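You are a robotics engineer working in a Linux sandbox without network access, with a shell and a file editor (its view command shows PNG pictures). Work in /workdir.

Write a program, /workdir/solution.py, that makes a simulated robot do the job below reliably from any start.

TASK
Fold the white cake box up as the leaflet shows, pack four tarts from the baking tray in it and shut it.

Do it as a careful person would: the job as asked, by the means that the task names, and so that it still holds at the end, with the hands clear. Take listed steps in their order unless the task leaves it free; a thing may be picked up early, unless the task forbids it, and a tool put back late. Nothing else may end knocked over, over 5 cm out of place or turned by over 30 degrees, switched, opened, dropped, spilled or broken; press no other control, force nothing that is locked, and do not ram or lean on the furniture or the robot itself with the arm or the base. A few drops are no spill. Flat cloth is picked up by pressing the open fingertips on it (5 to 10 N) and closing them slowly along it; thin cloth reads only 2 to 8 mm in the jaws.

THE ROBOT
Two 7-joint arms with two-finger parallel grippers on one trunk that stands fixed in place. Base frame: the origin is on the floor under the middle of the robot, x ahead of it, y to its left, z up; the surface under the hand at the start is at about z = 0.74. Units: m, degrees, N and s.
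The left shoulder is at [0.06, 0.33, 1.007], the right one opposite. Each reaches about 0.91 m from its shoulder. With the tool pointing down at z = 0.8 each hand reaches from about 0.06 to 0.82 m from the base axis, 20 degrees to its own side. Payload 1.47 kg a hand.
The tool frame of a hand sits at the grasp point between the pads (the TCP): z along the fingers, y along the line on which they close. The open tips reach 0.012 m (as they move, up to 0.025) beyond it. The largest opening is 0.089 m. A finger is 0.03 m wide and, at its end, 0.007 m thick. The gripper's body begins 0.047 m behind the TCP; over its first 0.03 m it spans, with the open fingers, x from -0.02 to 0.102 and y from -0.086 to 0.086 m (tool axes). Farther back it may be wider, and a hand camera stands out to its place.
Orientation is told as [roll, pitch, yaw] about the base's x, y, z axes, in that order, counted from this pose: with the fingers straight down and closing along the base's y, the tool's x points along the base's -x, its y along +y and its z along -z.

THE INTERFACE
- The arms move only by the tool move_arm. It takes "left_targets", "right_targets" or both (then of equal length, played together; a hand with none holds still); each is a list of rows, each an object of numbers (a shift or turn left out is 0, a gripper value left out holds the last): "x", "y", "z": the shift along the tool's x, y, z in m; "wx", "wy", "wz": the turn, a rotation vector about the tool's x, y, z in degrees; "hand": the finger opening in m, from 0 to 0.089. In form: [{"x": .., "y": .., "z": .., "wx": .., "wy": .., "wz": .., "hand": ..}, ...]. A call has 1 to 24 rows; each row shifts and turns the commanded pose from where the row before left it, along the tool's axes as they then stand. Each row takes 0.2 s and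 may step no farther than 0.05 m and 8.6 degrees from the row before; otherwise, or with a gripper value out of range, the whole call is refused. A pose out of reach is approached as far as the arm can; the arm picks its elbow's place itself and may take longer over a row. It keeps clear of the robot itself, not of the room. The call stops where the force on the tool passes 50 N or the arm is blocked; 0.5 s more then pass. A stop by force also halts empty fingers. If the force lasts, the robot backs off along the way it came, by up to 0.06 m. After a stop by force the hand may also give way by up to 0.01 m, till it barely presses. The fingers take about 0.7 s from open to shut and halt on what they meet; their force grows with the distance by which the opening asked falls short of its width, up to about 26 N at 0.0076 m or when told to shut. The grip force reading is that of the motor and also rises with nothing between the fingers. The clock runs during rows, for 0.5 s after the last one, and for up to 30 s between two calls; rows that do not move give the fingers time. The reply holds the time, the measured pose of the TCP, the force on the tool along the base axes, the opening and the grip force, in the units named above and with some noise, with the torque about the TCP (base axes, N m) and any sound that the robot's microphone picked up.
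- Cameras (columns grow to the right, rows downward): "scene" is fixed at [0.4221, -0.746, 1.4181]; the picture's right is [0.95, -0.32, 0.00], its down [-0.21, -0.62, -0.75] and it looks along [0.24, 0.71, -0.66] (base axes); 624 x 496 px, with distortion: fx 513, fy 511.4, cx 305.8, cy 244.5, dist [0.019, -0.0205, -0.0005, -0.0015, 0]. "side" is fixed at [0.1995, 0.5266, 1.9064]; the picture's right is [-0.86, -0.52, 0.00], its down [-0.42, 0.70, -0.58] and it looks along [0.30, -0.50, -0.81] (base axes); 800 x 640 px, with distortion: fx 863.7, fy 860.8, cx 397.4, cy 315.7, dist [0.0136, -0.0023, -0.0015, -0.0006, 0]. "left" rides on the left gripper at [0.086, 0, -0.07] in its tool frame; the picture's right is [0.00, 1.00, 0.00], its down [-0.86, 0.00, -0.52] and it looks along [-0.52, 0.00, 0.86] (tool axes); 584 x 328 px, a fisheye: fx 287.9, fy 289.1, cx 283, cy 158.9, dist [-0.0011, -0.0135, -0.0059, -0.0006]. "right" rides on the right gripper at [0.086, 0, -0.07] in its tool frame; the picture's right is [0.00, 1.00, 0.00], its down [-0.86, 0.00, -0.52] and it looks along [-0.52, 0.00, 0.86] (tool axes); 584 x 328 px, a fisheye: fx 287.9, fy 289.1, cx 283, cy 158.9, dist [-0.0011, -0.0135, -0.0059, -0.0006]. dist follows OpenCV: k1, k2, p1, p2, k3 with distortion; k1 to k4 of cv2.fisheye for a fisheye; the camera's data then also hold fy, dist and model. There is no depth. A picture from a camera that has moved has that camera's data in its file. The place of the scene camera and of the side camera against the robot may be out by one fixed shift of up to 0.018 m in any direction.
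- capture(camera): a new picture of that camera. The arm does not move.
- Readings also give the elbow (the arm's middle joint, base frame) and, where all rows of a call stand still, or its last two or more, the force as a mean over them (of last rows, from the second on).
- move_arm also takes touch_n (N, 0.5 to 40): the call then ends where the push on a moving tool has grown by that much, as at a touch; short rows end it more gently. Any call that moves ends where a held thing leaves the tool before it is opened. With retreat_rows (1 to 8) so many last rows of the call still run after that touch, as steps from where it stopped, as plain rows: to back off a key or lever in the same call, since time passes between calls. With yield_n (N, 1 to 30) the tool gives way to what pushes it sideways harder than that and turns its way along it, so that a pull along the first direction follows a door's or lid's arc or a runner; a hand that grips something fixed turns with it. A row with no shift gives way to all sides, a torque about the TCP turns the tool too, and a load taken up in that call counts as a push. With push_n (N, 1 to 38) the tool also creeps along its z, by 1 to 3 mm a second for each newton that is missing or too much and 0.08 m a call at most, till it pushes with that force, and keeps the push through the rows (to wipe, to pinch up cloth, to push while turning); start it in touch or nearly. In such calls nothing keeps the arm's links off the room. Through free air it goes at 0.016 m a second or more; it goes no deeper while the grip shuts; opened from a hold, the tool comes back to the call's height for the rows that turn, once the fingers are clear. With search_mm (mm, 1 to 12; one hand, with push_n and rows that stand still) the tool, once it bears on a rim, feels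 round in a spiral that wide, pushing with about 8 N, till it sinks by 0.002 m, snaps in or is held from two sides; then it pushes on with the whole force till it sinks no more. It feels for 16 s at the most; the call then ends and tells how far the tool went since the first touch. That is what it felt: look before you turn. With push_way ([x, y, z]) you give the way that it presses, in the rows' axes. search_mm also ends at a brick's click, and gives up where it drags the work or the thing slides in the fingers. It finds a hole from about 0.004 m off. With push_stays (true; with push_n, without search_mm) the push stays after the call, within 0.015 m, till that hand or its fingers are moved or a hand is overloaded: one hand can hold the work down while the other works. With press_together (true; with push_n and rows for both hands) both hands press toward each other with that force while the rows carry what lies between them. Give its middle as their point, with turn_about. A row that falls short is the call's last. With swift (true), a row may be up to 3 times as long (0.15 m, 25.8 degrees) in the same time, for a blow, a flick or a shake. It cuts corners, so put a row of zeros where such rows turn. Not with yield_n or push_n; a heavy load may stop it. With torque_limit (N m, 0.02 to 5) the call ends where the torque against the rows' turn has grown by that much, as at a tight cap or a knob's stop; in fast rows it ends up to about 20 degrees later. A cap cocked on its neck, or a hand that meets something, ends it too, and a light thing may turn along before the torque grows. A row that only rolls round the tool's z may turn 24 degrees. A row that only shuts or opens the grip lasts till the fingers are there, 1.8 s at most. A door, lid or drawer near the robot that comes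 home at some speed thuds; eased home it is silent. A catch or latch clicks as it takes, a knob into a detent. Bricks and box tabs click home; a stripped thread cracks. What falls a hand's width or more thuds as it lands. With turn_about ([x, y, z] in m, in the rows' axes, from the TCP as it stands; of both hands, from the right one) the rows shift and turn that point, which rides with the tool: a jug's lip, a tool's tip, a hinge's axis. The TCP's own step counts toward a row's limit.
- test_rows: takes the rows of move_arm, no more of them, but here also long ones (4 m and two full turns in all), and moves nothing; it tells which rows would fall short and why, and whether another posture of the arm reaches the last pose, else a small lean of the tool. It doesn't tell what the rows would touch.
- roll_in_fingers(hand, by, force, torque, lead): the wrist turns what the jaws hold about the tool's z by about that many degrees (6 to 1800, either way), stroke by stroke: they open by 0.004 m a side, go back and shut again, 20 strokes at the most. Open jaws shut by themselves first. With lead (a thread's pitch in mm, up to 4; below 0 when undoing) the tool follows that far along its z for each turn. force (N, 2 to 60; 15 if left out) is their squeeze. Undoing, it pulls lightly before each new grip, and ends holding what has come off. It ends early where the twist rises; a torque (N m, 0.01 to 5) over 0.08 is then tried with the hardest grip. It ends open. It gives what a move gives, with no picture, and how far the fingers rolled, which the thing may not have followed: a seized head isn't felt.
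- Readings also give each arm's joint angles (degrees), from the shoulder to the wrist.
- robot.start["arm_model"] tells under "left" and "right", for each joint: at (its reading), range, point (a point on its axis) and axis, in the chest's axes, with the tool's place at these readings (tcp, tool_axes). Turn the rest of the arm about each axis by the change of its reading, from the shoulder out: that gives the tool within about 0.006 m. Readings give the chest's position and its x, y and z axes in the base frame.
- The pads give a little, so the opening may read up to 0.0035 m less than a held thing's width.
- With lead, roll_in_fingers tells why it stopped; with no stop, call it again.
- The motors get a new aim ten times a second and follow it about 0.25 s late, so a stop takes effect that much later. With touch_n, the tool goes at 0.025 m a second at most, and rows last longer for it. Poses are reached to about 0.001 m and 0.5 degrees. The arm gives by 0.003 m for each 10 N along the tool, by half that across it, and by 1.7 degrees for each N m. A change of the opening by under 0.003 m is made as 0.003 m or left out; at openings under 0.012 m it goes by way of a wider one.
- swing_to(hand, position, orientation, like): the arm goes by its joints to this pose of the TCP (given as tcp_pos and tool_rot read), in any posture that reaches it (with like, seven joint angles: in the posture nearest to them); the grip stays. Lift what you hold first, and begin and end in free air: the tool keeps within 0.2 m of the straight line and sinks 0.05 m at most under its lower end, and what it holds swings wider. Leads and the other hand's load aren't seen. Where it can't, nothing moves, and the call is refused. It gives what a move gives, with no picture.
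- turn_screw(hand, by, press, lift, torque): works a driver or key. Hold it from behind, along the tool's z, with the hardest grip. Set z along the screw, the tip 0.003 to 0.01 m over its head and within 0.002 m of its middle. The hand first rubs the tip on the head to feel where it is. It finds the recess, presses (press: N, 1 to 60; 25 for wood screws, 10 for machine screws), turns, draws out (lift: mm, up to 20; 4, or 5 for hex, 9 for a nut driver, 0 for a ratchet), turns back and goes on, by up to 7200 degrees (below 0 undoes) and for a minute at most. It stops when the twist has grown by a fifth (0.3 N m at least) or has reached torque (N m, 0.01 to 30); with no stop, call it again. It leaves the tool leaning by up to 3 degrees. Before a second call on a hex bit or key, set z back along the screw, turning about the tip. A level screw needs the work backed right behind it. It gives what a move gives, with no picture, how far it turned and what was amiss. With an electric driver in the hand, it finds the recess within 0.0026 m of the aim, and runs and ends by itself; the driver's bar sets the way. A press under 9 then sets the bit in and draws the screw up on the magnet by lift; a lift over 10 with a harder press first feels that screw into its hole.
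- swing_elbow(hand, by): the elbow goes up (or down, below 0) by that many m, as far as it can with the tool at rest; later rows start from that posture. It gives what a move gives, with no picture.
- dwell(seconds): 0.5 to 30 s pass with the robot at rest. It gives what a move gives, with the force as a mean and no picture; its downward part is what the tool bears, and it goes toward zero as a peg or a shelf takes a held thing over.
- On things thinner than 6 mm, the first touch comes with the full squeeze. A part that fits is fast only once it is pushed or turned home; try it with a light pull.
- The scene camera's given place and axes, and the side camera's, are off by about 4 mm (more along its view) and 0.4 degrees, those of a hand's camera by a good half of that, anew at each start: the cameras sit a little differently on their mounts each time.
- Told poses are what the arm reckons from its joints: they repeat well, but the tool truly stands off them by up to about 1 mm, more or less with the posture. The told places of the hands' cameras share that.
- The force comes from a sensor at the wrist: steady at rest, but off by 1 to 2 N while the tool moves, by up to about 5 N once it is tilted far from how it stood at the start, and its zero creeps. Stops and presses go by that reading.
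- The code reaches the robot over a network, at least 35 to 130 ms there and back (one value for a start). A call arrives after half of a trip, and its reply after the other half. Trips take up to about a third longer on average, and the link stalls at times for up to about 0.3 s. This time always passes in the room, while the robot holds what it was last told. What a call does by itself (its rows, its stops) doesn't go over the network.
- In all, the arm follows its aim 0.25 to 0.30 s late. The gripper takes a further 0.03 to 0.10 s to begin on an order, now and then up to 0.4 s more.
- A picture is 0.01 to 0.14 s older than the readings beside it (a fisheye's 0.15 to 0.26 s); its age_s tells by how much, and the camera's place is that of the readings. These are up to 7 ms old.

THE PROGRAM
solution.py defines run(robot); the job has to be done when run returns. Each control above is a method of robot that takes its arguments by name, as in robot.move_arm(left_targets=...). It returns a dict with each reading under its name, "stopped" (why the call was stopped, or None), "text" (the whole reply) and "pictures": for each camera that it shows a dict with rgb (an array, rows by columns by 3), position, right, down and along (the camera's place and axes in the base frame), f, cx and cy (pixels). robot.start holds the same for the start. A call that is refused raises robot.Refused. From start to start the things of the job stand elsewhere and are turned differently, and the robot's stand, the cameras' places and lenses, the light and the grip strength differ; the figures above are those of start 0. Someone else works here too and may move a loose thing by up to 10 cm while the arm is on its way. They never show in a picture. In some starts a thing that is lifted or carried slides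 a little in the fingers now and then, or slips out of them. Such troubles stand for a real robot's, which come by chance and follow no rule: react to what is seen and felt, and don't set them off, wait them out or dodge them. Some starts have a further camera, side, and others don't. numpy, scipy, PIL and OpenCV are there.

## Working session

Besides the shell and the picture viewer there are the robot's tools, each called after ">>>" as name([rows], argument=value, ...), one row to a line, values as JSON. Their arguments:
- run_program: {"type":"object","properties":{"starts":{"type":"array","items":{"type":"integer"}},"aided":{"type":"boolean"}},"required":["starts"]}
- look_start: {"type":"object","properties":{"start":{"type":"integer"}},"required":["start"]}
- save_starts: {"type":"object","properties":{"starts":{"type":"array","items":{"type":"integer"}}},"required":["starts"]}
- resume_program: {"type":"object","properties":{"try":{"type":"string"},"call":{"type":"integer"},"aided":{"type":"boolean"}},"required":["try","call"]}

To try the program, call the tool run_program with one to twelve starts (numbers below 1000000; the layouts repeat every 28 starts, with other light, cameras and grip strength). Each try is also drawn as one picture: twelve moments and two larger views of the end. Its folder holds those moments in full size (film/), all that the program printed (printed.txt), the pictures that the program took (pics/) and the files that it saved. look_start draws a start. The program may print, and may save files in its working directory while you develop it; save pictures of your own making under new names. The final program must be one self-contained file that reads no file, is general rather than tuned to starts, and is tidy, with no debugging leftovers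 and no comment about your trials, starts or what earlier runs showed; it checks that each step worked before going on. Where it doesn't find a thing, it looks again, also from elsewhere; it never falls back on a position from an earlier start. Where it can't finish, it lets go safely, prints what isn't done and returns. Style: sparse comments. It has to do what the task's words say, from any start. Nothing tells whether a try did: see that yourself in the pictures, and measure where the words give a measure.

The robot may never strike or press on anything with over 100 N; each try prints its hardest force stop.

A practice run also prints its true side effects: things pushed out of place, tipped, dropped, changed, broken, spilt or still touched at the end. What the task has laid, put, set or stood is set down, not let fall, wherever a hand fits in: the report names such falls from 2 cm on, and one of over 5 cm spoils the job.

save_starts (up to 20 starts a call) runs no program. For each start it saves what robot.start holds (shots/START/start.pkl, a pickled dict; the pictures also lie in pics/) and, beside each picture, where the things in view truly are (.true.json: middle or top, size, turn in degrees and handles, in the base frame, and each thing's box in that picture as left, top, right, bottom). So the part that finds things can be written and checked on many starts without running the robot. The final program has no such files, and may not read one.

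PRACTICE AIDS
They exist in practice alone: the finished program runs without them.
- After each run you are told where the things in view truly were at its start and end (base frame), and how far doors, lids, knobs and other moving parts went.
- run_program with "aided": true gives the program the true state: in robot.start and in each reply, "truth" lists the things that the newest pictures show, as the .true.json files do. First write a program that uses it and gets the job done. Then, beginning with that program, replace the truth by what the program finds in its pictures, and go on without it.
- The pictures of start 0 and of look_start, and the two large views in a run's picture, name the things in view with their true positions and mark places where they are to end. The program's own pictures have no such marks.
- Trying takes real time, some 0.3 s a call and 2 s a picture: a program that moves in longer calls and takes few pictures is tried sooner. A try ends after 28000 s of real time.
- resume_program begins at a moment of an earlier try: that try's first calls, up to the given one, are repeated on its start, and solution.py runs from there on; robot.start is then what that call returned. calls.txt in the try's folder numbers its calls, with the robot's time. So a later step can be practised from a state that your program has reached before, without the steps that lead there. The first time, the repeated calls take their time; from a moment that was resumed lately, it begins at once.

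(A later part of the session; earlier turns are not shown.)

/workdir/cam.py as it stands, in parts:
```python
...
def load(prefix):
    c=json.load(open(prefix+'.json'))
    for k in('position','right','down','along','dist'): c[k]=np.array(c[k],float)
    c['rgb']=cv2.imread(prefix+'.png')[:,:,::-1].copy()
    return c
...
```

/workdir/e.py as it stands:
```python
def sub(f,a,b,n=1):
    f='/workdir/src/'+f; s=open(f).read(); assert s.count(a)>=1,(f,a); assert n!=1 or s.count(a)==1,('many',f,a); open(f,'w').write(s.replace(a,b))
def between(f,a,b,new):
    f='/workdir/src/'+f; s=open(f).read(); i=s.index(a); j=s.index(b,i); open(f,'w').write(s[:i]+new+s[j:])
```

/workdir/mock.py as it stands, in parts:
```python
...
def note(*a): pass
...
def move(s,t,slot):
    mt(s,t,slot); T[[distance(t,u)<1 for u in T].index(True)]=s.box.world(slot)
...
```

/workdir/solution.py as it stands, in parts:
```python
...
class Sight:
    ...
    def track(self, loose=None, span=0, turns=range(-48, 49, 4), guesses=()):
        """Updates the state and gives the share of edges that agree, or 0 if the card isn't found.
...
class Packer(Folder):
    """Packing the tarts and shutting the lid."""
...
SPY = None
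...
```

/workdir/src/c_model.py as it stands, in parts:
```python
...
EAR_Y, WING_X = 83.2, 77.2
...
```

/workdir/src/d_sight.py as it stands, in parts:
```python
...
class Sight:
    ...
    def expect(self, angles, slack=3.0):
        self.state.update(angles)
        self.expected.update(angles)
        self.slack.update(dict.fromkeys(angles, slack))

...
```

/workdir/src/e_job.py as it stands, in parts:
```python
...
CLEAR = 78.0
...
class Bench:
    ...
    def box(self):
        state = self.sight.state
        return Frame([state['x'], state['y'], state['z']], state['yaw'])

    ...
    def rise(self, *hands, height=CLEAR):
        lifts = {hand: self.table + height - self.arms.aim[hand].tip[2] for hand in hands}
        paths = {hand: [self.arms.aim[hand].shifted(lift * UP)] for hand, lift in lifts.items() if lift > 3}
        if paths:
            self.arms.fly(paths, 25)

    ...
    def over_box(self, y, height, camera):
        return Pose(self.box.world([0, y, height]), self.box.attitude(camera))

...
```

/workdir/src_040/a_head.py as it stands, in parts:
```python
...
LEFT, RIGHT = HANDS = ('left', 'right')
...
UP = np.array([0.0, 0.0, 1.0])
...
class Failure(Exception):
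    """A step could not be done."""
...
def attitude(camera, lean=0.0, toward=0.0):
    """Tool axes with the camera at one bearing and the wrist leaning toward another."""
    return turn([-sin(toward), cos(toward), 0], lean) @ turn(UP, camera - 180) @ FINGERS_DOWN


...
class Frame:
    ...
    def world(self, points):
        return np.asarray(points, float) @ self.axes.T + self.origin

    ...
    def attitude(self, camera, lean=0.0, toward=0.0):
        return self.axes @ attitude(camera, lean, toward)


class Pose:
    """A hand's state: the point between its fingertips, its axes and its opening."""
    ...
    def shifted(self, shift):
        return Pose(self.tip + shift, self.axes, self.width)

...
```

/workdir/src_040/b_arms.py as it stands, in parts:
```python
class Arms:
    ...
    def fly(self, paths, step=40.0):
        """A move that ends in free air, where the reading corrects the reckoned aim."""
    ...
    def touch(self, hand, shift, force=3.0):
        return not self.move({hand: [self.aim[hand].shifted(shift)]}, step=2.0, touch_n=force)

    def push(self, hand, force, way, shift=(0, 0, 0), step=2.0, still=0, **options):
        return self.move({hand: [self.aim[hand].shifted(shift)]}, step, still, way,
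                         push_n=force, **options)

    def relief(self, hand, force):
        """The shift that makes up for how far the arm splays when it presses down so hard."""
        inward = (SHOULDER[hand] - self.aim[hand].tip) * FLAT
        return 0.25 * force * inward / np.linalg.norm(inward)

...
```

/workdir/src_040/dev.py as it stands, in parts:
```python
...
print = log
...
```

View /workdir/v/m.png

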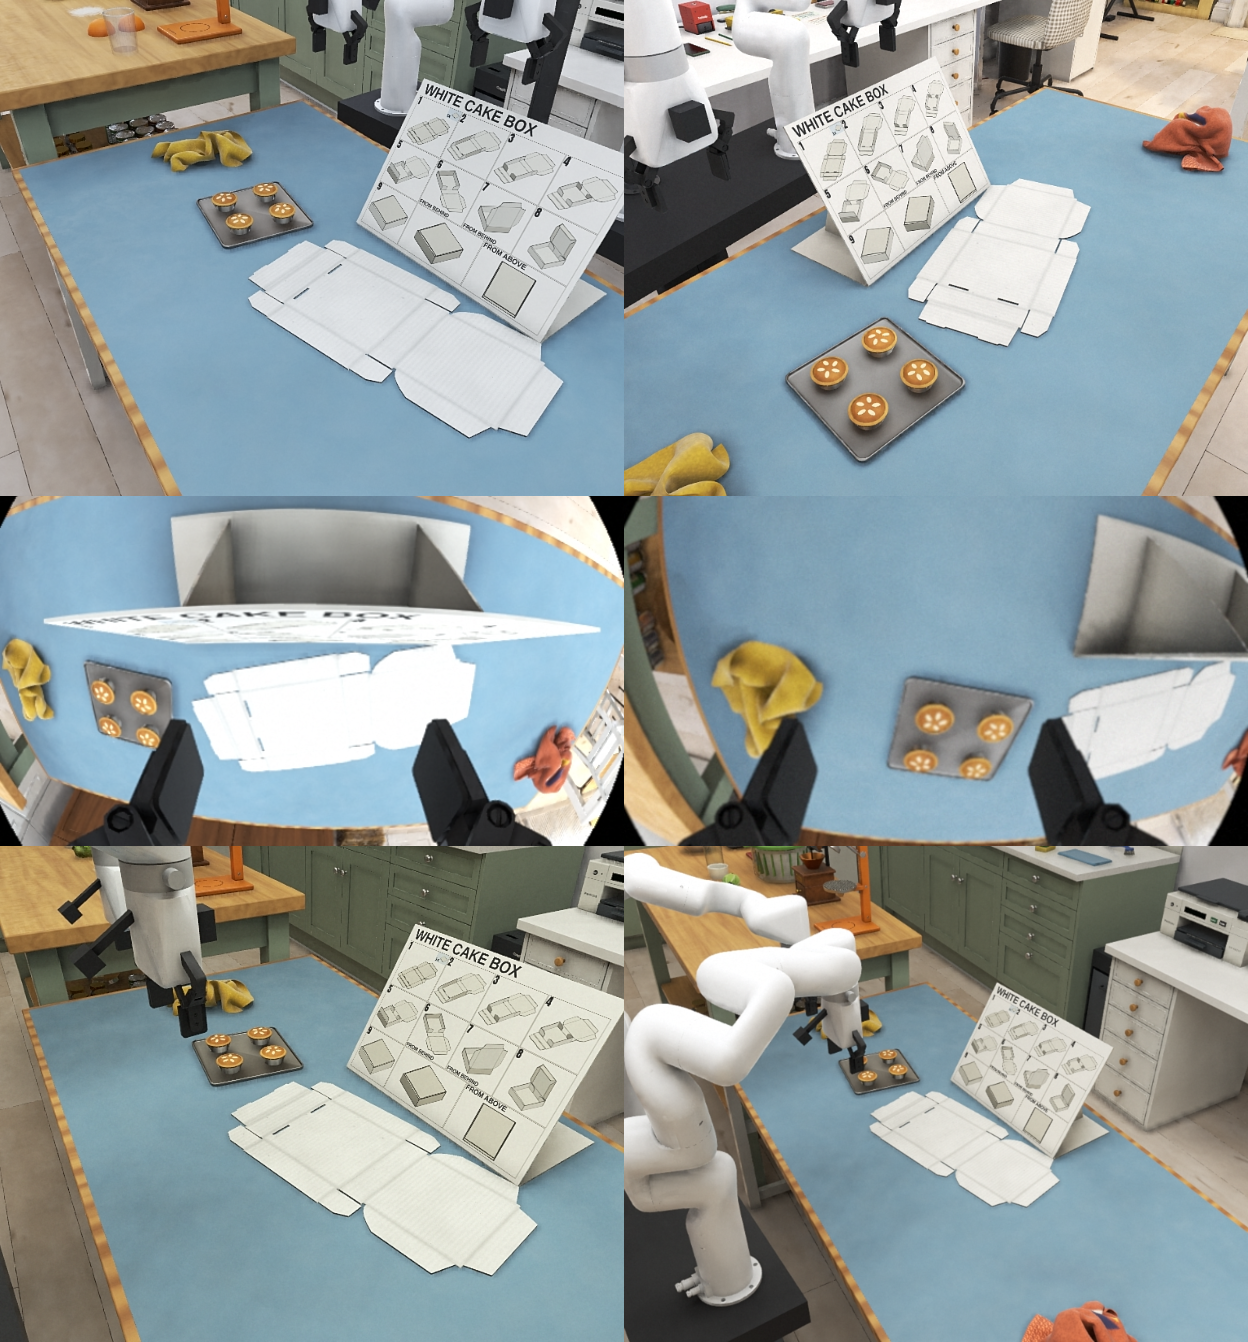

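>>> save_starts(starts=[1000,1001,1002,1003,1004,1005,1006,1007,1008,1009,1010,1011,1012,1013,1014,1015,1016,1017,1018,1019])

```text
shots/1000: start.pkl, pics/000_scene.true.json, pics/000_right.true.json, pics/000_left.true.json, pics/000_side.true.json
shots/1001: start.pkl, pics/000_scene.true.json, pics/000_right.true.json, pics/000_left.true.json, pics/000_side.true.json
shots/1002: start.pkl, pics/000_scene.true.json, pics/000_right.true.json, pics/000_left.true.json, pics/000_side.true.json
shots/1003: start.pkl, pics/000_scene.true.json, pics/000_right.true.json, pics/000_left.true.json, pics/000_side.true.json
shots/1004: start.pkl, pics/000_scene.true.json, pics/000_right.true.json, pics/000_left.true.json, pics/000_side.true.json
shots/1005: start.pkl, pics/000_scene.true.json, pics/000_right.true.json, pics/000_left.true.json, pics/000_side.true.json
shots/1006: start.pkl, pics/000_scene.true.json, pics/000_right.true.json, pics/000_left.true.json, pics/000_side.true.json
shots/1007: start.pkl, pics/000_scene.true.json, pics/000_right.true.json, pics/000_left.true.json, pics/000_side.true.json
shots/1008: start.pkl, pics/000_scene.true.json, pics/000_right.true.json, pics/000_left.true.json, pics/000_side.true.json
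shots/1009: start.pkl, pics/000_scene.true.json, pics/000_right.true.json, pics/000_left.true.json, pics/000_side.true.json
shots/1010: start.pkl, pics/000_scene.true.json, pics/000_right.true.json, pics/000_left.true.json, pics/000_side.true.json
shots/1011: start.pkl, pics/000_scene.true.json, pics/000_right.true.json, pics/000_left.true.json, pics/000_side.true.json
shots/1012: start.pkl, pics/000_scene.true.json, pics/000_right.true.json, pics/000_left.true.json, pics/000_side.true.json
shots/1013: start.pkl, pics/000_scene.true.json, pics/000_right.true.json, pics/000_left.true.json, pics/000_side.true.json
shots/1014: start.pkl, pics/000_scene.true.json, pics/000_right.true.json, pics/000_left.true.json, pics/000_side.true.json
shots/1015: start.pkl, pics/000_scene.true.json, pics/000_right.true.json, pics/000_left.true.json, pics/000_side.true.json
shots/1016: start.pkl, pics/000_scene.true.json, pics/000_right.true.json, pics/000_left.true.json, pics/000_side.true.json
shots/1017: start.pkl, pics/000_scene.true.json, pics/000_right.true.json, pics/000_left.true.json, pics/000_side.true.json
shots/1018: start.pkl, pics/000_scene.true.json, pics/000_right.true.json, pics/000_left.true.json, pics/000_side.true.json
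shots/1019: start.pkl, pics/000_scene.true.json, pics/000_right.true.json, pics/000_left.true.json, pics/000_side.true.json
```

>>> save_starts(starts=[1020,1021,1022,1023,1024,1025,1026,1027,1028,1029,1030,1031,1032,1033,1034,1035,1036,1037,1038,1039])

```text
shots/1020: start.pkl, pics/000_scene.true.json, pics/000_right.true.json, pics/000_left.true.json, pics/000_side.true.json
shots/1021: start.pkl, pics/000_scene.true.json, pics/000_right.true.json, pics/000_left.true.json, pics/000_side.true.json
shots/1022: start.pkl, pics/000_scene.true.json, pics/000_right.true.json, pics/000_left.true.json, pics/000_side.true.json
shots/1023: start.pkl, pics/000_scene.true.json, pics/000_right.true.json, pics/000_left.true.json, pics/000_side.true.json
shots/1024: start.pkl, pics/000_scene.true.json, pics/000_right.true.json, pics/000_left.true.json, pics/000_side.true.json
shots/1025: start.pkl, pics/000_scene.true.json, pics/000_right.true.json, pics/000_left.true.json, pics/000_side.true.json
shots/1026: start.pkl, pics/000_scene.true.json, pics/000_right.true.json, pics/000_left.true.json, pics/000_side.true.json
shots/1027: start.pkl, pics/000_scene.true.json, pics/000_right.true.json, pics/000_left.true.json, pics/000_side.true.json
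shots/1028: start.pkl, pics/000_scene.true.json, pics/000_right.true.json, pics/000_left.true.json, pics/000_side.true.json
shots/1029: start.pkl, pics/000_scene.true.json, pics/000_right.true.json, pics/000_left.true.json, pics/000_side.true.json
shots/1030: start.pkl, pics/000_scene.true.json, pics/000_right.true.json, pics/000_left.true.json, pics/000_side.true.json
shots/1031: start.pkl, pics/000_scene.true.json, pics/000_right.true.json, pics/000_left.true.json, pics/000_side.true.json
shots/1032: start.pkl, pics/000_scene.true.json, pics/000_right.true.json, pics/000_left.true.json, pics/000_side.true.json
shots/1033: start.pkl, pics/000_scene.true.json, pics/000_right.true.json, pics/000_left.true.json, pics/000_side.true.json
shots/1034: start.pkl, pics/000_scene.true.json, pics/000_right.true.json, pics/000_left.true.json, pics/000_side.true.json
shots/1035: start.pkl, pics/000_scene.true.json, pics/000_right.true.json, pics/000_left.true.json, pics/000_side.true.json
shots/1036: start.pkl, pics/000_scene.true.json, pics/000_right.true.json, pics/000_left.true.json, pics/000_side.true.json
shots/1037: start.pkl, pics/000_scene.true.json, pics/000_right.true.json, pics/000_left.true.json, pics/000_side.true.json
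shots/1038: start.pkl, pics/000_scene.true.json, pics/000_right.true.json, pics/000_left.true.json, pics/000_side.true.json
shots/1039: start.pkl, pics/000_scene.true.json, pics/000_right.true.json, pics/000_left.true.json, pics/000_side.true.json
```

>>> save_starts(starts=[1040,1041,1042,1043,1044,1045,1046,1047,1048,1049,1050,1051,1052,1053,1054,1055,1056,1057,1058,1059])

```text
shots/1040: start.pkl, pics/000_scene.true.json, pics/000_right.true.json, pics/000_left.true.json, pics/000_side.true.json
shots/1041: start.pkl, pics/000_scene.true.json, pics/000_right.true.json, pics/000_left.true.json, pics/000_side.true.json
shots/1042: start.pkl, pics/000_scene.true.json, pics/000_right.true.json, pics/000_left.true.json, pics/000_side.true.json
shots/1043: start.pkl, pics/000_scene.true.json, pics/000_right.true.json, pics/000_left.true.json, pics/000_side.true.json
shots/1044: start.pkl, pics/000_scene.true.json, pics/000_right.true.json, pics/000_left.true.json, pics/000_side.true.json
shots/1045: start.pkl, pics/000_scene.true.json, pics/000_right.true.json, pics/000_left.true.json, pics/000_side.true.json
shots/1046: start.pkl, pics/000_scene.true.json, pics/000_right.true.json, pics/000_left.true.json, pics/000_side.true.json
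shots/1047: start.pkl, pics/000_scene.true.json, pics/000_right.true.json, pics/000_left.true.json, pics/000_side.true.json
shots/1048: start.pkl, pics/000_scene.true.json, pics/000_right.true.json, pics/000_left.true.json, pics/000_side.true.json
shots/1049: start.pkl, pics/000_scene.true.json, pics/000_right.true.json, pics/000_left.true.json, pics/000_side.true.json
shots/1050: start.pkl, pics/000_scene.true.json, pics/000_right.true.json, pics/000_left.true.json, pics/000_side.true.json
shots/1051: start.pkl, pics/000_scene.true.json, pics/000_right.true.json, pics/000_left.true.json, pics/000_side.true.json
shots/1052: start.pkl, pics/000_scene.true.json, pics/000_right.true.json, pics/000_left.true.json, pics/000_side.true.json
shots/1053: start.pkl, pics/000_scene.true.json, pics/000_right.true.json, pics/000_left.true.json, pics/000_side.true.json
shots/1054: start.pkl, pics/000_scene.true.json, pics/000_right.true.json, pics/000_left.true.json, pics/000_side.true.json
shots/1055: start.pkl, pics/000_scene.true.json, pics/000_right.true.json, pics/000_left.true.json, pics/000_side.true.json
shots/1056: start.pkl, pics/000_scene.true.json, pics/000_right.true.json, pics/000_left.true.json, pics/000_side.true.json
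shots/1057: start.pkl, pics/000_scene.true.json, pics/000_right.true.json, pics/000_left.true.json, pics/000_side.true.json
shots/1058: start.pkl, pics/000_scene.true.json, pics/000_right.true.json, pics/000_left.true.json, pics/000_side.true.json
shots/1059: start.pkl, pics/000_scene.true.json, pics/000_right.true.json, pics/000_left.true.json, pics/000_side.true.json
```

>>> save_starts(starts=[1060,1061,1062,1063,1064,1065,1066,1067,1068,1069,1070,1071,1072,1073,1074,1075,1076,1077,1078,1079])

```text
shots/1060: start.pkl, pics/000_scene.true.json, pics/000_right.true.json, pics/000_left.true.json, pics/000_side.true.json
shots/1061: start.pkl, pics/000_scene.true.json, pics/000_right.true.json, pics/000_left.true.json, pics/000_side.true.json
shots/1062: start.pkl, pics/000_scene.true.json, pics/000_right.true.json, pics/000_left.true.json, pics/000_side.true.json
shots/1063: start.pkl, pics/000_scene.true.json, pics/000_right.true.json, pics/000_left.true.json, pics/000_side.true.json
shots/1064: start.pkl, pics/000_scene.true.json, pics/000_right.true.json, pics/000_left.true.json, pics/000_side.true.json
shots/1065: start.pkl, pics/000_scene.true.json, pics/000_right.true.json, pics/000_left.true.json, pics/000_side.true.json
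shots/1066: start.pkl, pics/000_scene.true.json, pics/000_right.true.json, pics/000_left.true.json, pics/000_side.true.json
shots/1067: start.pkl, pics/000_scene.true.json, pics/000_right.true.json, pics/000_left.true.json, pics/000_side.true.json
shots/1068: start.pkl, pics/000_scene.true.json, pics/000_right.true.json, pics/000_left.true.json, pics/000_side.true.json
shots/1069: start.pkl, pics/000_scene.true.json, pics/000_right.true.json, pics/000_left.true.json, pics/000_side.true.json
shots/1070: start.pkl, pics/000_scene.true.json, pics/000_right.true.json, pics/000_left.true.json, pics/000_side.true.json
shots/1071: start.pkl, pics/000_scene.true.json, pics/000_right.true.json, pics/000_left.true.json, pics/000_side.true.json
shots/1072: start.pkl, pics/000_scene.true.json, pics/000_right.true.json, pics/000_left.true.json, pics/000_side.true.json
shots/1073: start.pkl, pics/000_scene.true.json, pics/000_right.true.json, pics/000_left.true.json, pics/000_side.true.json
shots/1074: start.pkl, pics/000_scene.true.json, pics/000_right.true.json, pics/000_left.true.json, pics/000_side.true.json
shots/1075: start.pkl, pics/000_scene.true.json, pics/000_right.true.json, pics/000_left.true.json, pics/000_side.true.json
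shots/1076: start.pkl, pics/000_scene.true.json, pics/000_right.true.json, pics/000_left.true.json, pics/000_side.true.json
shots/1077: start.pkl, pics/000_scene.true.json, pics/000_right.true.json, pics/000_left.true.json, pics/000_side.true.json
shots/1078: start.pkl, pics/000_scene.true.json, pics/000_right.true.json, pics/000_left.true.json, pics/000_side.true.json
shots/1079: start.pkl, pics/000_scene.true.json, pics/000_right.true.json, pics/000_left.true.json, pics/000_side.true.json
```

>>> save_starts(starts=[1080,1081,1082,1083,1084,1085,1086,1087,1088,1089,1090,1091,1092,1093,1094,1095,1096,1097,1098,1099])

```text
shots/1080: start.pkl, pics/000_scene.true.json, pics/000_right.true.json, pics/000_left.true.json, pics/000_side.true.json
shots/1081: start.pkl, pics/000_scene.true.json, pics/000_right.true.json, pics/000_left.true.json, pics/000_side.true.json
shots/1082: start.pkl, pics/000_scene.true.json, pics/000_right.true.json, pics/000_left.true.json, pics/000_side.true.json
shots/1083: start.pkl, pics/000_scene.true.json, pics/000_right.true.json, pics/000_left.true.json, pics/000_side.true.json
shots/1084: start.pkl, pics/000_scene.true.json, pics/000_right.true.json, pics/000_left.true.json, pics/000_side.true.json
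shots/1085: start.pkl, pics/000_scene.true.json, pics/000_right.true.json, pics/000_left.true.json, pics/000_side.true.json
shots/1086: start.pkl, pics/000_scene.true.json, pics/000_right.true.json, pics/000_left.true.json, pics/000_side.true.json
shots/1087: start.pkl, pics/000_scene.true.json, pics/000_right.true.json, pics/000_left.true.json, pics/000_side.true.json
shots/1088: start.pkl, pics/000_scene.true.json, pics/000_right.true.json, pics/000_left.true.json, pics/000_side.true.json
shots/1089: start.pkl, pics/000_scene.true.json, pics/000_right.true.json, pics/000_left.true.json, pics/000_side.true.json
shots/1090: start.pkl, pics/000_scene.true.json, pics/000_right.true.json, pics/000_left.true.json, pics/000_side.true.json
shots/1091: start.pkl, pics/000_scene.true.json, pics/000_right.true.json, pics/000_left.true.json, pics/000_side.true.json
shots/1092: start.pkl, pics/000_scene.true.json, pics/000_right.true.json, pics/000_left.true.json, pics/000_side.true.json
shots/1093: start.pkl, pics/000_scene.true.json, pics/000_right.true.json, pics/000_left.true.json, pics/000_side.true.json
shots/1094: start.pkl, pics/000_scene.true.json, pics/000_right.true.json, pics/000_left.true.json, pics/000_side.true.json
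shots/1095: start.pkl, pics/000_scene.true.json, pics/000_right.true.json, pics/000_left.true.json, pics/000_side.true.json
shots/1096: start.pkl, pics/000_scene.true.json, pics/000_right.true.json, pics/000_left.true.json, pics/000_side.true.json
shots/1097: start.pkl, pics/000_scene.true.json, pics/000_right.true.json, pics/000_left.true.json, pics/000_side.true.json
shots/1098: start.pkl, pics/000_scene.true.json, pics/000_right.true.json, pics/000_left.true.json, pics/000_side.true.json
shots/1099: start.pkl, pics/000_scene.true.json, pics/000_right.true.json, pics/000_left.true.json, pics/000_side.true.json
```

>>> save_starts(starts=[1100,1101,1102,1103,1104,1105,1106,1107,1108,1109,1110,1111,1112,1113,1114,1115,1116,1117,1118,1119])

```text
shots/1100: start.pkl, pics/000_scene.true.json, pics/000_right.true.json, pics/000_left.true.json, pics/000_side.true.json
shots/1101: start.pkl, pics/000_scene.true.json, pics/000_right.true.json, pics/000_left.true.json, pics/000_side.true.json
shots/1102: start.pkl, pics/000_scene.true.json, pics/000_right.true.json, pics/000_left.true.json, pics/000_side.true.json
shots/1103: start.pkl, pics/000_scene.true.json, pics/000_right.true.json, pics/000_left.true.json, pics/000_side.true.json
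shots/1104: start.pkl, pics/000_scene.true.json, pics/000_right.true.json, pics/000_left.true.json, pics/000_side.true.json
shots/1105: start.pkl, pics/000_scene.true.json, pics/000_right.true.json, pics/000_left.true.json, pics/000_side.true.json
shots/1106: start.pkl, pics/000_scene.true.json, pics/000_right.true.json, pics/000_left.true.json, pics/000_side.true.json
shots/1107: start.pkl, pics/000_scene.true.json, pics/000_right.true.json, pics/000_left.true.json, pics/000_side.true.json
shots/1108: start.pkl, pics/000_scene.true.json, pics/000_right.true.json, pics/000_left.true.json, pics/000_side.true.json
shots/1109: start.pkl, pics/000_scene.true.json, pics/000_right.true.json, pics/000_left.true.json, pics/000_side.true.json
shots/1110: start.pkl, pics/000_scene.true.json, pics/000_right.true.json, pics/000_left.true.json, pics/000_side.true.json
shots/1111: start.pkl, pics/000_scene.true.json, pics/000_right.true.json, pics/000_left.true.json, pics/000_side.true.json
shots/1112: start.pkl, pics/000_scene.true.json, pics/000_right.true.json, pics/000_left.true.json, pics/000_side.true.json
shots/1113: start.pkl, pics/000_scene.true.json, pics/000_right.true.json, pics/000_left.true.json, pics/000_side.true.json
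shots/1114: start.pkl, pics/000_scene.true.json, pics/000_right.true.json, pics/000_left.true.json, pics/000_side.true.json
shots/1115: start.pkl, pics/000_scene.true.json, pics/000_right.true.json, pics/000_left.true.json, pics/000_side.true.json
shots/1116: start.pkl, pics/000_scene.true.json, pics/000_right.true.json, pics/000_left.true.json, pics/000_side.true.json
shots/1117: start.pkl, pics/000_scene.true.json, pics/000_right.true.json, pics/000_left.true.json, pics/000_side.true.json
shots/1118: start.pkl, pics/000_scene.true.json, pics/000_right.true.json, pics/000_left.true.json, pics/000_side.true.json
shots/1119: start.pkl, pics/000_scene.true.json, pics/000_right.true.json, pics/000_left.true.json, pics/000_side.true.json
```

>>> save_starts(starts=[1120,1121,1122,1123,1124,1125,1126,1127,1128,1129,1130,1131,1132,1133,1134,1135,1136,1137,1138,1139])

```text
shots/1120: start.pkl, pics/000_scene.true.json, pics/000_right.true.json, pics/000_left.true.json, pics/000_side.true.json
shots/1121: start.pkl, pics/000_scene.true.json, pics/000_right.true.json, pics/000_left.true.json, pics/000_side.true.json
shots/1122: start.pkl, pics/000_scene.true.json, pics/000_right.true.json, pics/000_left.true.json, pics/000_side.true.json
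shots/1123: start.pkl, pics/000_scene.true.json, pics/000_right.true.json, pics/000_left.true.json, pics/000_side.true.json
shots/1124: start.pkl, pics/000_scene.true.json, pics/000_right.true.json, pics/000_left.true.json, pics/000_side.true.json
shots/1125: start.pkl, pics/000_scene.true.json, pics/000_right.true.json, pics/000_left.true.json, pics/000_side.true.json
shots/1126: start.pkl, pics/000_scene.true.json, pics/000_right.true.json, pics/000_left.true.json, pics/000_side.true.json
shots/1127: start.pkl, pics/000_scene.true.json, pics/000_right.true.json, pics/000_left.true.json, pics/000_side.true.json
shots/1128: start.pkl, pics/000_scene.true.json, pics/000_right.true.json, pics/000_left.true.json, pics/000_side.true.json
shots/1129: start.pkl, pics/000_scene.true.json, pics/000_right.true.json, pics/000_left.true.json, pics/000_side.true.json
shots/1130: start.pkl, pics/000_scene.true.json, pics/000_right.true.json, pics/000_left.true.json, pics/000_side.true.json
shots/1131: start.pkl, pics/000_scene.true.json, pics/000_right.true.json, pics/000_left.true.json, pics/000_side.true.json
shots/1132: start.pkl, pics/000_scene.true.json, pics/000_right.true.json, pics/000_left.true.json, pics/000_side.true.json
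shots/1133: start.pkl, pics/000_scene.true.json, pics/000_right.true.json, pics/000_left.true.json, pics/000_side.true.json
shots/1134: start.pkl, pics/000_scene.true.json, pics/000_right.true.json, pics/000_left.true.json, pics/000_side.true.json
shots/1135: start.pkl, pics/000_scene.true.json, pics/000_right.true.json, pics/000_left.true.json, pics/000_side.true.json
shots/1136: start.pkl, pics/000_scene.true.json, pics/000_right.true.json, pics/000_left.true.json, pics/000_side.true.json
shots/1137: start.pkl, pics/000_scene.true.json, pics/000_right.true.json, pics/000_left.true.json, pics/000_side.true.json
shots/1138: start.pkl, pics/000_scene.true.json, pics/000_right.true.json, pics/000_left.true.json, pics/000_side.true.json
shots/1139: start.pkl, pics/000_scene.true.json, pics/000_right.true.json, pics/000_left.true.json, pics/000_side.true.json
```

```bash
cd /workdir; cat > lay2.py <<'EOF'
import glob,json,os,sys,collections
D=collections.defaultdict(lambda:collections.defaultdict(list))
for s in sorted(int(x) for x in os.listdir('shots')):
    T={}
    for f in glob.glob(f'shots/{s}/pics/*.true.json'):
        for t in json.load(open(f))['things']: T[t['name']]=t
    b=T['white cake box']
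    k=next((k for k in D[s%28] if abs(k[0]-b['centre'][0]*1000)<4 and abs(k[1]-b['centre'][1]*1000)<4),(round(b['centre'][0]*1000),round(b['centre'][1]*1000),b['yaw']))
    D[s%28][k].append((s,round(b['centre'][2]*1000)))
for l in sorted(D):
    if len(D[l])>1: print(l,dict(D[l]))
print(sum(len(v) for d in D.values() for v in d.values()))
EOF
python3 lay2.py
```

```text
2 {(611, -182, -172.0): [(2, 742), (30, 739), (1038, 733), (1066, 750), (1122, 732)], (663, -231, -172.0): [(1010, 745), (1094, 751)]}
9 {(714, -209, 159.0): [(9, 750), (37, 750), (1017, 746), (1101, 749), (1129, 749)], (669, -264, 159.0): [(1045, 731)], (660, -164, 159.0): [(1073, 751)]}
11 {(667, -175, -170.0): [(11, 744), (67, 745), (95, 746), (1019, 741), (1075, 750), (1103, 737), (1131, 747)], (691, 198, 10.0): [(39, 735), (123, 732), (1047, 732)]}
188
```

```bash
cd /workdir && ./L 041_start40 | awk '/==/{p=p||($0 ~ /roll the/)} p' | cut -c1-170 | head -90
```

```text
== 159 266s roll the front wall over and lock it
162   fit q0.98 (488,-172,180) err(-0.6,-1.8,-0.1,-0.1) rfe~75/75
165 pin L(0,-186,105)F(-1,0,-1) R(-2,87,39)F(0,-0,5)w89.9 box(-1,-2,-0) fw=37 lfe=76 ls=83 rs=86 wt=1 
167   fit q0.97 (489,-171,180) err(-0.2,-1.3,-0.1,-0.2) fw~38/37 rs~87/86 ls~84/83
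169 roll L(0,-121,79)F(-0,-0,-0) R(-1,88,30)F(1,0,8)w91.1 box(-0,-1,-0) fw=70 lfe=89 ls=92 rfe=89 rs=92 
170 roll L(-1,-60,65)F(-0,-1,3) box(-0,-1,-0) fw=91 iw=13 wt=46 
171 roll L(-1,-51,23)F(-1,3,6) box(-0,-1,-0) iw=64 wt=72 
173 off L(0,-127,119)F(-1,1,-0)w66.0 box(-0,-1,-0) fw=50 iw=30 wt=37 
175   fit q0.87 (488,-172,180) err(-0.9,-1.7,-0.1,-0.4) fw~49/50 wt~40/37 iw~27/30 rs~94/92 rfe~75/88 ls~91/92
177 pinch L(0,-77,56)F(-2,-1,-0)w66.3 box(-1,-2,-0) fw=68 
178 pinch L(0,-64,58)F(-1,-2,-0)w66.7 box(-1,-2,-0) fw=88 
179 pinch L(0,-74,49)F(-2,-1,0)w38.4 box(-1,2,-0) fw=84 lbe=93 rbe=95 wt=41 
180 pinch L(0,-71,43)F(-1,-1,2)w36.0 box(-1,2,-0) iw=42 wt=54 
181 pinch L(-0,-69,34)F(0,0,3)w35.7 box(-1,2,-0) fw=90 iw=50 wt=68 
182 pinch L(-1,-71,21)F(-0,2,3)w32.9 box(-1,2,-0) iw=68 wt=70 
184 freed R(-2,87,77)F(0,0,-0)w88.7 box(-1,2,-0) fw=88 lbe=88 ls=88 rbe=88 rs=88 wt=73 
   ! 185 stopped in row 4 (left hand): the held thing left the tool
186 pinch L(-1,-77,9)F(-1,1,3)w25.7 box(-2,1,-0) fw=90 iw=77 lfe=92 rfe=92 wt=82 
187 pinch L(-0,-80,11)F(-0,1,1)w21.7 box(-1,-1,-0) iw=85 wt=79 
188 pinch box(-1,0,-0) iw=94 lfe=90 rfe=90 wt=75 
189 pinch L(0,-82,14)F(-0,1,-1)w13.9 box(-1,-2,1) iw=100 wt=72 
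190 pinch box(-1,-3,1) iw=105 wt=70 
191 shut box(-1,1,-0) iw=109 
196   fit q0.43 (490,-178,181) err(0.1,-10.8,48.9,0.2) fw~76/90 wt~86/64 iw~93/110 rs~89/88 rfe~89/90 lfe~89/90
201   fit q0.07 (616,7,338) err(-189.4,102.1,249.9,22.4) fw~72/90 wt~86/69 iw~93/111 lbe~89/68
205   fit q0.28 (518,-219,359) err(0.0,226.1,248.9,-179.5) fw~87/90 wt~86/69 iw~93/111
Trouble with "roll the front wall over and lock it": the box is not to be seen.
205 trouble L(-33,-262,268)F(-1,1,-1)w9.3 R(-31,108,269)F(0,0,-0) box(-33,-179,-0) iw=111 l=-2 
   ! 207 heard: thud
== 208 350s roll the front wall over and lock it
211   fit q0.17 (528,-117,182) err(-3.8,-214.3,5.9,-3.5) fw~28 iw~93/62 rs~89/76 rfe~89/78 ls~90/75 lbe~89/69
216   fit q0.71 (516,98,181) err(-5.9,1.2,5.9,-2.1) fw~46/50 wt~85/42 iw~93/62 rs~89/76 rfe~89/78 ls~88/75 lfe~89/78 lbe~89/69
Trouble with "roll the front wall over and lock it": the box has moved.
216 trouble L(37,7,270)F(-0,1,0) R(43,377,269)F(0,0,0) box(-6,1,-2,2) fw=50 iw=62 lbe=69 lfe=78 ls=75 rfe=78 rs=76 wt=42 
== 219 372s roll the front wall over and lock it
223   fit q0.38 (511,97,182) err(-10.7,0.9,5.9,-3.2) fw~58/50 wt~86/42 iw~93/62 rs~86/76 rfe~89/78 ls~89/75 lbe~89/69
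228   fit q0.70 (516,98,181) err(-6.1,1.1,5.9,-2.1) fw~45/50 wt~85/42 iw~93/62 rs~89/76 rfe~89/78 ls~88/75 lfe~89/78 lbe~89/69
   ! 229 right hand out of reach, approached as far as the arm can: row 11 (row 11: joint 7 at its end (1 is at the shoulder); short by 0.027 m and 7.0 degrees
   ! 230 right hand out of reach, approached as far as the arm can: row 1 (row 1: joint 7 at its end (1 is at the shoulder); short by 0.009 m and 3.0 degrees)
Trouble with "roll the front wall over and lock it": a place is out of reach.
230 trouble R(15,128,103)F(0,0,-0)w84.3 box(-6,1,-2,2) l=1 
   ! 234 right hand out of reach, approached as far as the arm can: row 3 (row 3: joint 7 at its end (1 is at the shoulder); short by 0.01 m and 0.0 degrees)
   ! 235 right hand out of reach, approached as far as the arm can: row 1 (row 1: joint 7 at its end (1 is at the shoulder); short by 0.006 m and 1.0 degrees)
== 235 407s roll the front wall over and lock it
   ! 236 right hand out of reach, approached as far as the arm can: row 2 (row 2: joint 7 at its end (1 is at the shoulder); short by 0.006 m and 1.0 degrees)
   ! 237 right hand out of reach, approached as far as the arm can: row 1 (row 1: joint 7 at its end (1 is at the shoulder); short by 0.005 m and 1.0 degrees)
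Trouble with "roll the front wall over and lock it": a place is out of reach.
237 trouble L(31,-27,250)F(-1,1,0) R(25,129,215)F(0,0,0)w88.3 box(-6,1,-2,2) 
NOT DONE roll the front wall over and lock it
```

```bash
cd /workdir && sed -n '183,198p' runs/041_start40/calls.txt; ls runs/041_start40; ./L 041 'shut (L|R|box)|again' | cut -c1-120; ./O 041_start40 196
```

```text
183 306.4 s move_arm
184 307.5 s move_arm
185 309.2 s move_arm
186 310.1 s move_arm
187 311.2 s move_arm
188 312.2 s move_arm
189 313.3 s move_arm
190 314.4 s move_arm
191 316.3 s move_arm
192 318.0 s move_arm
193 319.5 s move_arm
194 321.8 s move_arm
195 322.0 s capture
196 322.1 s capture
197 326.3 s move_arm
198 332.4 s move_arm
calls.txt
film
film.png
fits.pkl
log.txt
pics
printed.txt
solution.py
steps.pkl
#### 041_start28 03:33:14 calls 435
217 shut box(-0,1,0) iw=109 
#### 041_start34 03:33:14 calls 472
204 shut box(1,1,-0) iw=109 
#### 041_start35 03:33:15 calls 411
191 shut box(-0,-0,0) iw=108 wt=72 
#### 041_start36 03:33:15 calls 409
191 shut box(-1,1,1) bw=-0 iw=109 wt=71 
#### 041_start39 03:33:15 calls 45
#### 041_start40 03:33:15 calls 241
191 shut box(-1,1,-0) iw=109 
#### 041_start41 03:33:15 calls 409
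191 shut box(1,1,0) iw=109 
#### 041_start42 03:33:15 calls 409
192 shut box(-1,1,0) iw=109 
#### 041_start43 03:33:15 calls 424
191 shut box(-2,3,0) iw=109 
#### 041_start48 03:33:15 calls 428
192 shut box(0,2,0) iw=108 
#### 041_start50 03:33:15 calls 419
191 shut box(-1,1,1) iw=109 
#### 041_start51 03:33:15 calls 428
192 shut box(-0,1,-0) iw=108 
```

View /workdir/v/m.png

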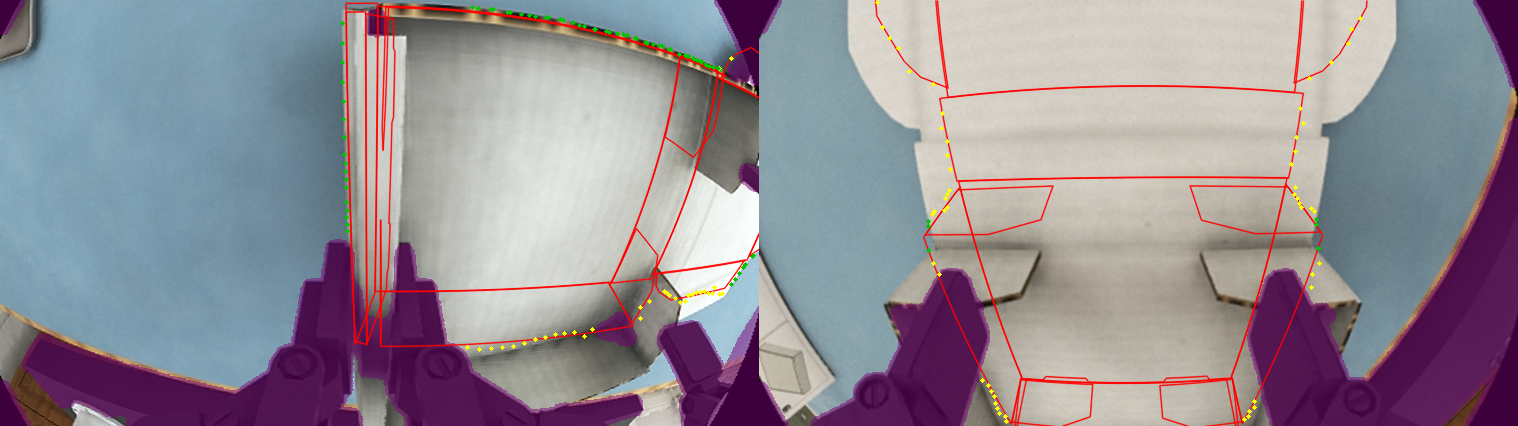

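```bash
cd /workdir && (./L 041 '.'; ./L 040 '.') | awk '/####/{printf "\n%s ",$2} /==/{p=($0 ~ /roll the/)} p&&/ press |locked|heard/{printf "%s | ",$0}' | sed 's/box([^)]*)//g' | cut -c1-230; for r in runs/041*; do python3 - $r <<'EOF'
import json,glob,sys
f=sorted(glob.glob(sys.argv[1]+'/pics/*.true.json'))
w=[t['now'] for p in f for t in json.load(open(p))['things'] if t['name'].endswith('wall top')]
o=[]
for x in w:
    if x>50 and (not o or abs(x-o[-1])>0.4): o.append(x)
print(sys.argv[1],o)
EOF
done
```

```text
041_start28    ! 224 heard: click, click | 225 press L(-1,-81,45)F(1,-2,24)  iw=91 lfe=91 wt=88  | 230 locked L(-6,-78,109)F(0,-0,0) R(-4,89,110)F(0,1,-0)w88.7   2 | 
041_start34    ! 211 heard: click, click | 212 press L(-1,-81,45)F(2,-0,25)  fw=91 iw=90 wt=89  | 217 locked L(-2,-80,110)F(-0,0,0) R(-3,88,110)F(0,0,0)w88.7   2 | 
041_start35    ! 198 heard: click, click | 199 press L(-1,-81,45)F(2,-0,24)  fw=91 iw=91 lfe=91 wt=88  | 204 locked L(-6,-79,111)F(-0,0,0) R(-6,90,110)F(0,0,-0)w88.8   2 | 
041_start36    ! 199 heard: click, click | 199 press L(-1,-80,46)F(2,-1,24)  iw=97 wt=82  | 204 locked L(-5,-78,110)F(0,-0,-0) R(-4,90,110)F(-0,-0,0)w88.8   2 | 
041_start39 
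041_start40    ! 207 heard: thud | 
041_start41    ! 199 heard: click, click | 199 press L(0,-81,46)F(3,-2,25)  iw=96 wt=83  | 204 locked L(-4,-78,110)F(0,-0,-0) R(-3,89,110)F(0,0,-0)w88.7   2 | 
041_start42    ! 199 heard: click, click | 200 press L(-0,-81,45)F(1,-0,24)  iw=90 wt=89  | 205 locked L(-5,-79,110)F(0,-0,-1) R(-3,90,110)F(1,0,0)w88.9   2 | 
041_start43    ! 198 heard: click, click | 199 press L(-1,-80,45)F(1,-1,25)  fw=91 iw=89 wt=90  | 204 locked L(-4,-77,110)F(-0,0,0) R(-2,88,110)F(0,0,-0)w88.8   2 | 
041_start48    ! 200 heard: click, click | 200 press L(-1,-81,45)F(1,-0,25)  iw=90 lfe=90 rfe=90 wt=89  | 205 locked L(-4,-77,110)F(0,0,-0) R(-3,90,110)F(0,0,-0)w88.7   2 | 
041_start50    ! 199 heard: click, click | 199 press L(-1,-80,46)F(2,-0,25)  iw=96 wt=83  | 204 locked L(-4,-78,110)F(0,0,-0) R(-1,89,110)F(-0,0,-0)w88.9   2 | 
041_start51    ! 200 heard: click, click | 200 press L(-0,-81,45)F(0,0,23)  iw=92 wt=88  | 205 locked L(-5,-78,110)F(-1,0,0) R(-4,89,110)F(0,-0,0)w88.7   2 | 
040_start1    ! 200 heard: click, click | 200 press L(-1,-81,47)F(1,-1,25)  fw=91 iw=96 wt=84  | 205 locked L(-5,-78,110)F(-0,0,0) R(-4,92,110)F(1,0,-1)w88.8   2 | 
040_start10    ! 198 heard: click, click | 198 press L(0,-81,46)F(2,-0,24)  iw=91 wt=88  | 203 locked L(-4,-78,110)F(-0,0,-0) R(-5,89,109)F(0,-0,0)w88.8   2 | 
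040_start11 
040_start17    ! 198 heard: click, click | 199 press L(-0,-81,46)F(3,-1,23)  fw=91 iw=91 wt=88  | 204 locked L(-2,-79,110)F(0,0,-0) R(-4,89,110)F(-0,0,0)w88.9   2 | 
040_start18    ! 210 heard: click, click | 210 press L(-0,-80,46)F(1,1,24)  iw=96 wt=82  | 215 locked L(-5,-80,111)F(0,0,-0) R(-4,90,110)F(-0,-0,0)w88.8   2 | 
040_start19    ! 199 heard: click, click | 199 press L(-0,-81,45)F(2,0,24)  fw=90 iw=91 lfe=90 wt=88  | 204 locked L(-4,-77,110)F(0,0,-0) R(-6,91,110)F(-0,0,-0)w88.8   2 | 
040_start2    ! 237 heard: click, click | 237 press L(-1,-81,46)F(0,0,23)  iw=96 wt=83  | 242 locked L(-4,-77,110)F(0,0,0) R(-5,90,110)F(-0,-0,-0)w89.0   2 | 
040_start21    ! 239 heard: click, click | 239 press L(-0,-81,46)F(2,-1,24)  iw=90 wt=89  | 244 locked L(-4,-77,110)F(-0,-0,0) R(-4,88,110)F(-0,1,0)w88.8   2 | 
040_start25    ! 199 heard: click, click | 199 press L(-0,-81,46)F(1,0,24)  iw=91 lfe=91 wt=88  | 204 locked L(-5,-77,110)F(0,0,0) R(-4,91,110)F(-0,0,0)w88.8   2 | 
040_start4    ! 200 heard: click, click | 200 press L(0,-81,45)F(3,-2,24)  fw=91 iw=90 wt=89  | 205 locked L(-4,-79,111)F(-0,-0,-0) R(-4,87,110)F(-0,0,-0)w88.7   2 | 
runs/041_start28 []
runs/041_start34 []
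runs/041_start35 []
runs/041_start36 []
runs/041_start39 []
runs/041_start40 []
runs/041_start41 []
runs/041_start42 []
runs/041_start43 []
runs/041_start48 []
runs/041_start50 []
runs/041_start51 []
```

```bash
cd /workdir && python3 - <<'EOF'
from e import *
between('f_fold.py','''        arms.move({LEFT: [finger(11, 13, 0, 30)]}, still=1)
        self.rise(LEFT)
''','''        self.sight.expect({'front': 89.5, 'top': 86''','''        if not 7 < thickness < 14:
            raise Failure('the front wall did not roll over')
        # The other hand bears on the wall, so that the tabs sink in as the squeeze ends.
        presser = Pose(self.box.world([66, -EAR_Y, 60]), self.box.attitude(90, 35, 10))
        arms.fly({RIGHT: [presser.shifted(self.box.axes @ shift) for shift in ([40, 110, 30], [20, 0, 20], [0, 0, 0])]}, 25)
        arms.touch(RIGHT, -16 * UP)
        note('touch', self)
        arms.push(RIGHT, 16, -UP, arms.relief(RIGHT, 16), still=3, push_stays=True)
        note('bear', self)
        arms.move({LEFT: [finger(11, 13, 0, 30)]}, still=3)
        note('opened', self)
        self.rise(LEFT)
        arms.fly({RIGHT: [presser.shifted(self.box.axes @ [20, 0, 20]), self.over_box(110, CLEAR, 90)]}, 25)
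        note('left', self)
''')
EOF
python3 mock.py | grep roll; ./mk from=041_start40:roll until=back trouble=1
```

```text
roll the front wall over and lock it  gap (1, 'roll_front') wrist [639, 448] low 6 t 311 149
041_start40 159
```

>>> resume_program(try="041_start40", call=159, aided=true)

```text
start 40: the program ran to its end; ended at 344 s after 50 calls; force stops 0; side effects: none; picture: runs/050_start40/film.png
truly, at the start (base frame, m): white cake box middle [0.661, -0.148, 0.736], turned 175.0 degrees; tart middle [0.721, 0.157, 0.752], turned 75.0 degrees; white cake box inside top [0.661, -0.15, 0.738], turned 175.0 degrees; tart middle [0.639, 0.254, 0.752], turned 35.0 degrees; tart middle [0.728, 0.247, 0.752], turned 115.0 degrees; tart middle [0.632, 0.164, 0.752], turned -5.0 degrees; white cake box right side middle [0.558, -0.139, 0.736], turned to 0.0 degrees (shut 90.0, open 0.0); white cake box right front ear middle [0.568, -0.029, 0.736], turned to -0.0 degrees (shut 90.0, open 0.0); white cake box right back ear middle [0.549, -0.246, 0.736], turned to 0.0 degrees (shut 90.0, open 0.0); white cake box front wall middle [0.67, -0.04, 0.736], turned to -0.0 degrees (shut 90.0, open 0.0); white cake box back wall middle [0.652, -0.256, 0.736], turned to -0.0 degrees (shut 90.0, open 0.0); white cake box wall top middle [0.672, -0.015, 0.736], turned to -0.0 degrees (shut 90.0, open 0.0); white cake box right lid wing middle [0.549, -0.353, 0.736], turned to 0.0 degrees (shut 90.0, open 0.0); white cake box inner wall middle [0.674, 0.009, 0.736], turned to 0.0 degrees (shut 90.0, open 0.0); white cake box lid middle [0.643, -0.358, 0.736], turned to 0.0 degrees (shut 90.0, open 0.0); white cake box left side middle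 [0.764, -0.157, 0.736], turned to 0.0 degrees (shut 90.0, open 0.0)
truly, at the end (base frame, m): white cake box middle [0.485, -0.169, 0.736], turned -178.0 degrees; tart middle [0.721, 0.157, 0.752], turned 75.0 degrees; white cake box inside top [0.485, -0.171, 0.738], turned -178.0 degrees; tart middle [0.639, 0.254, 0.752], turned 35.0 degrees; tart middle [0.728, 0.247, 0.752], turned 115.0 degrees; tart middle [0.632, 0.164, 0.752], turned -5.0 degrees; white cake box wall top middle [0.483, -0.085, 0.78], turned to 83.6 degrees (shut 90.0, open 0.0); white cake box inner wall middle [0.483, -0.089, 0.759], turned to 95.4 degrees (shut 90.0, open 0.0); white cake box front wall middle [0.483, -0.082, 0.758], turned to 89.3 degrees (shut 90.0, open 0.0); white cake box left front ear middle [0.538, -0.084, 0.758], turned to 89.5 degrees (shut 90.0, open 0.0); white cake box right front ear middle [0.428, -0.087, 0.758], turned to 89.5 degrees (shut 90.0, open 0.0); white cake box left back ear middle [0.545, -0.252, 0.758], turned to 87.5 degrees (shut 90.0, open 0.0); white cake box right back ear middle [0.43, -0.254, 0.758], turned to 88.0 degrees (shut 90.0, open 0.0); white cake box back wall middle [0.488, -0.277, 0.736], turned to -0.0 degrees (shut 90.0, open 0.0); white cake box left side middle [0.567, -0.167, 0.758], turned to 88.9 degrees (shut 90.0, open 0.0); white cake box right side middle [0.403, -0.171, 0.758], turned to 88.9 degrees (shut 90.0, open 0.0)
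truly, parts that move: white cake box right side turns from 90 (shut) to 0 (open) degrees: 0 at the start, 0 to 137.1 on the way, 88.9 at the end; white cake box right front ear turns from 90 (shut) to 0 (open) degrees: -0 at the start, -5.2 to 145.7 on the way, 89.5 at the end; white cake box right back ear turns from 90 (shut) to 0 (open) degrees: 0 at the start, -5.2 to 169.9 on the way, 88 at the end; white cake box front wall turns from 90 (shut) to 0 (open) degrees: -0 at the start, -0 to 90.6 on the way, 89.3 at the end; white cake box back wall turns from 90 (shut) to 0 (open) degrees: -0 at the start, -2 to 0.4 on the way, -0 at the end; white cake box wall top turns from 90 (shut) to 0 (open) degrees: -0 at the start, -0.1 to 84.7 on the way, 83.6 at the end; white cake box right lid wing turns from 90 (shut) to 0 (open) degrees: 0 at the start, 0 to 0 on the way, 0 at the end; white cake box inner wall turns from 90 (shut) to 0 (open) degrees: 0 at the start, 0 to 109.3 on the way, 95.4 at the end
```

```bash
cd /workdir && ./L | tail -22 | cut -c1-170;  ./mk from=041_start36:roll "until=back wall" trouble=1
```

```text
179 pinch L(-0,-65,59)F(-1,-2,-0)w66.7 box(-2,-0,-0) fw=86 
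180 pinch L(-0,-74,50)F(-1,-1,-0)w38.4 box(-2,1,-0) lbe=90 rbe=91 wt=39 
181 pinch L(-0,-71,43)F(-0,0,1)w37.5 box(-1,1,-0) fw=90 iw=39 wt=51 
182 pinch L(-0,-70,34)F(-0,0,2)w37.5 box(-1,1,-0) iw=50 wt=66 
183 pinch L(-1,-71,22)F(-0,1,4)w31.9 box(-2,1,-0) iw=67 wt=69 
185 freed R(-1,88,78)F(0,0,-0)w88.7 box(-1,1,-0) lbe=88 ls=88 rbe=88 rs=88 wt=71 
186 pinch L(-1,-77,10)F(0,-0,4)w26.0 box(-2,-0,-0) iw=73 lfe=91 rfe=91 wt=85 
187 pinch box(-1,-1,-0) iw=82 wt=81 
188 pinch L(0,-80,12)F(-0,1,-0)w16.1 box(0,-0,-0) iw=94 wt=75 
189 pinch L(-1,-83,14)F(-0,1,-1)w13.9 box(-1,-1,-0) iw=100 wt=72 
190 pinch box(-1,-3,-0) iw=105 wt=70 
191 shut box(-1,-0,-0) iw=109 
193 touch R(65,-84,51)F(0,0,1) box(-1,1,-0) 
194 bear R(65,-84,49)F(-1,-1,17) box(-1,-0,1) 
   ! 195 heard: click, click
195 opened box(-1,-0,1) iw=97 wt=82 
198 left L(-0,-83,77)F(-0,1,-0)w30.4 R(0,109,78)F(0,0,-0) box(0,1,1) 
201   fit q0.94 (487,-173,181) err(-1.2,-0.9,-0.1,-0.1) fw~89/89 wt~86/82 iw~93/97 rfe~89/90 lfe~89/90
204 press L(-1,-82,46)F(1,-1,25) box(-1,-1,-0) iw=96 wt=83 
209   fit q0.94 (484,-170,182) err(-1.3,-1.2,-0.1,0.2)
209 locked L(-5,-78,110)F(-0,1,-0) R(-2,110,110)F(0,0,-0) box(-1,-1,0)  2
== 209 344s fold up the back wall
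041_start36 160
```

```bash
cd /workdir && tail -2 runs/050_start40/calls.txt; ./mk "from=050_start40:back wall" trouble=1; cat >> solution.py <<'EOF'
def exp(self):
    arms, finger = self.arms, self.front_finger
    for out,force in ((-4,30),(-4,36),(-10,24),(-10,32)):
        self.sight.track()
        arms.fly({LEFT: [finger(out, CLEAR), finger(out, 52)]}, 20)
        arms.touch(LEFT, -12 * UP)
        arms.push(LEFT, force, -UP, arms.relief(LEFT, force), 1, still=6)
        note('press', self, out, force, SPY.T['wall top']['now'], SPY.T['inner wall']['now'], SPY.T['inner wall']['centre'])
        self.rise(LEFT)
        note('after', self, SPY.T['wall top']['now'], SPY.T['inner wall']['now'])
    raise Stop
Packer.fold_back=exp
EOF
```

```text
208 344.1 s capture
209 344.2 s capture
050_start40 209
```

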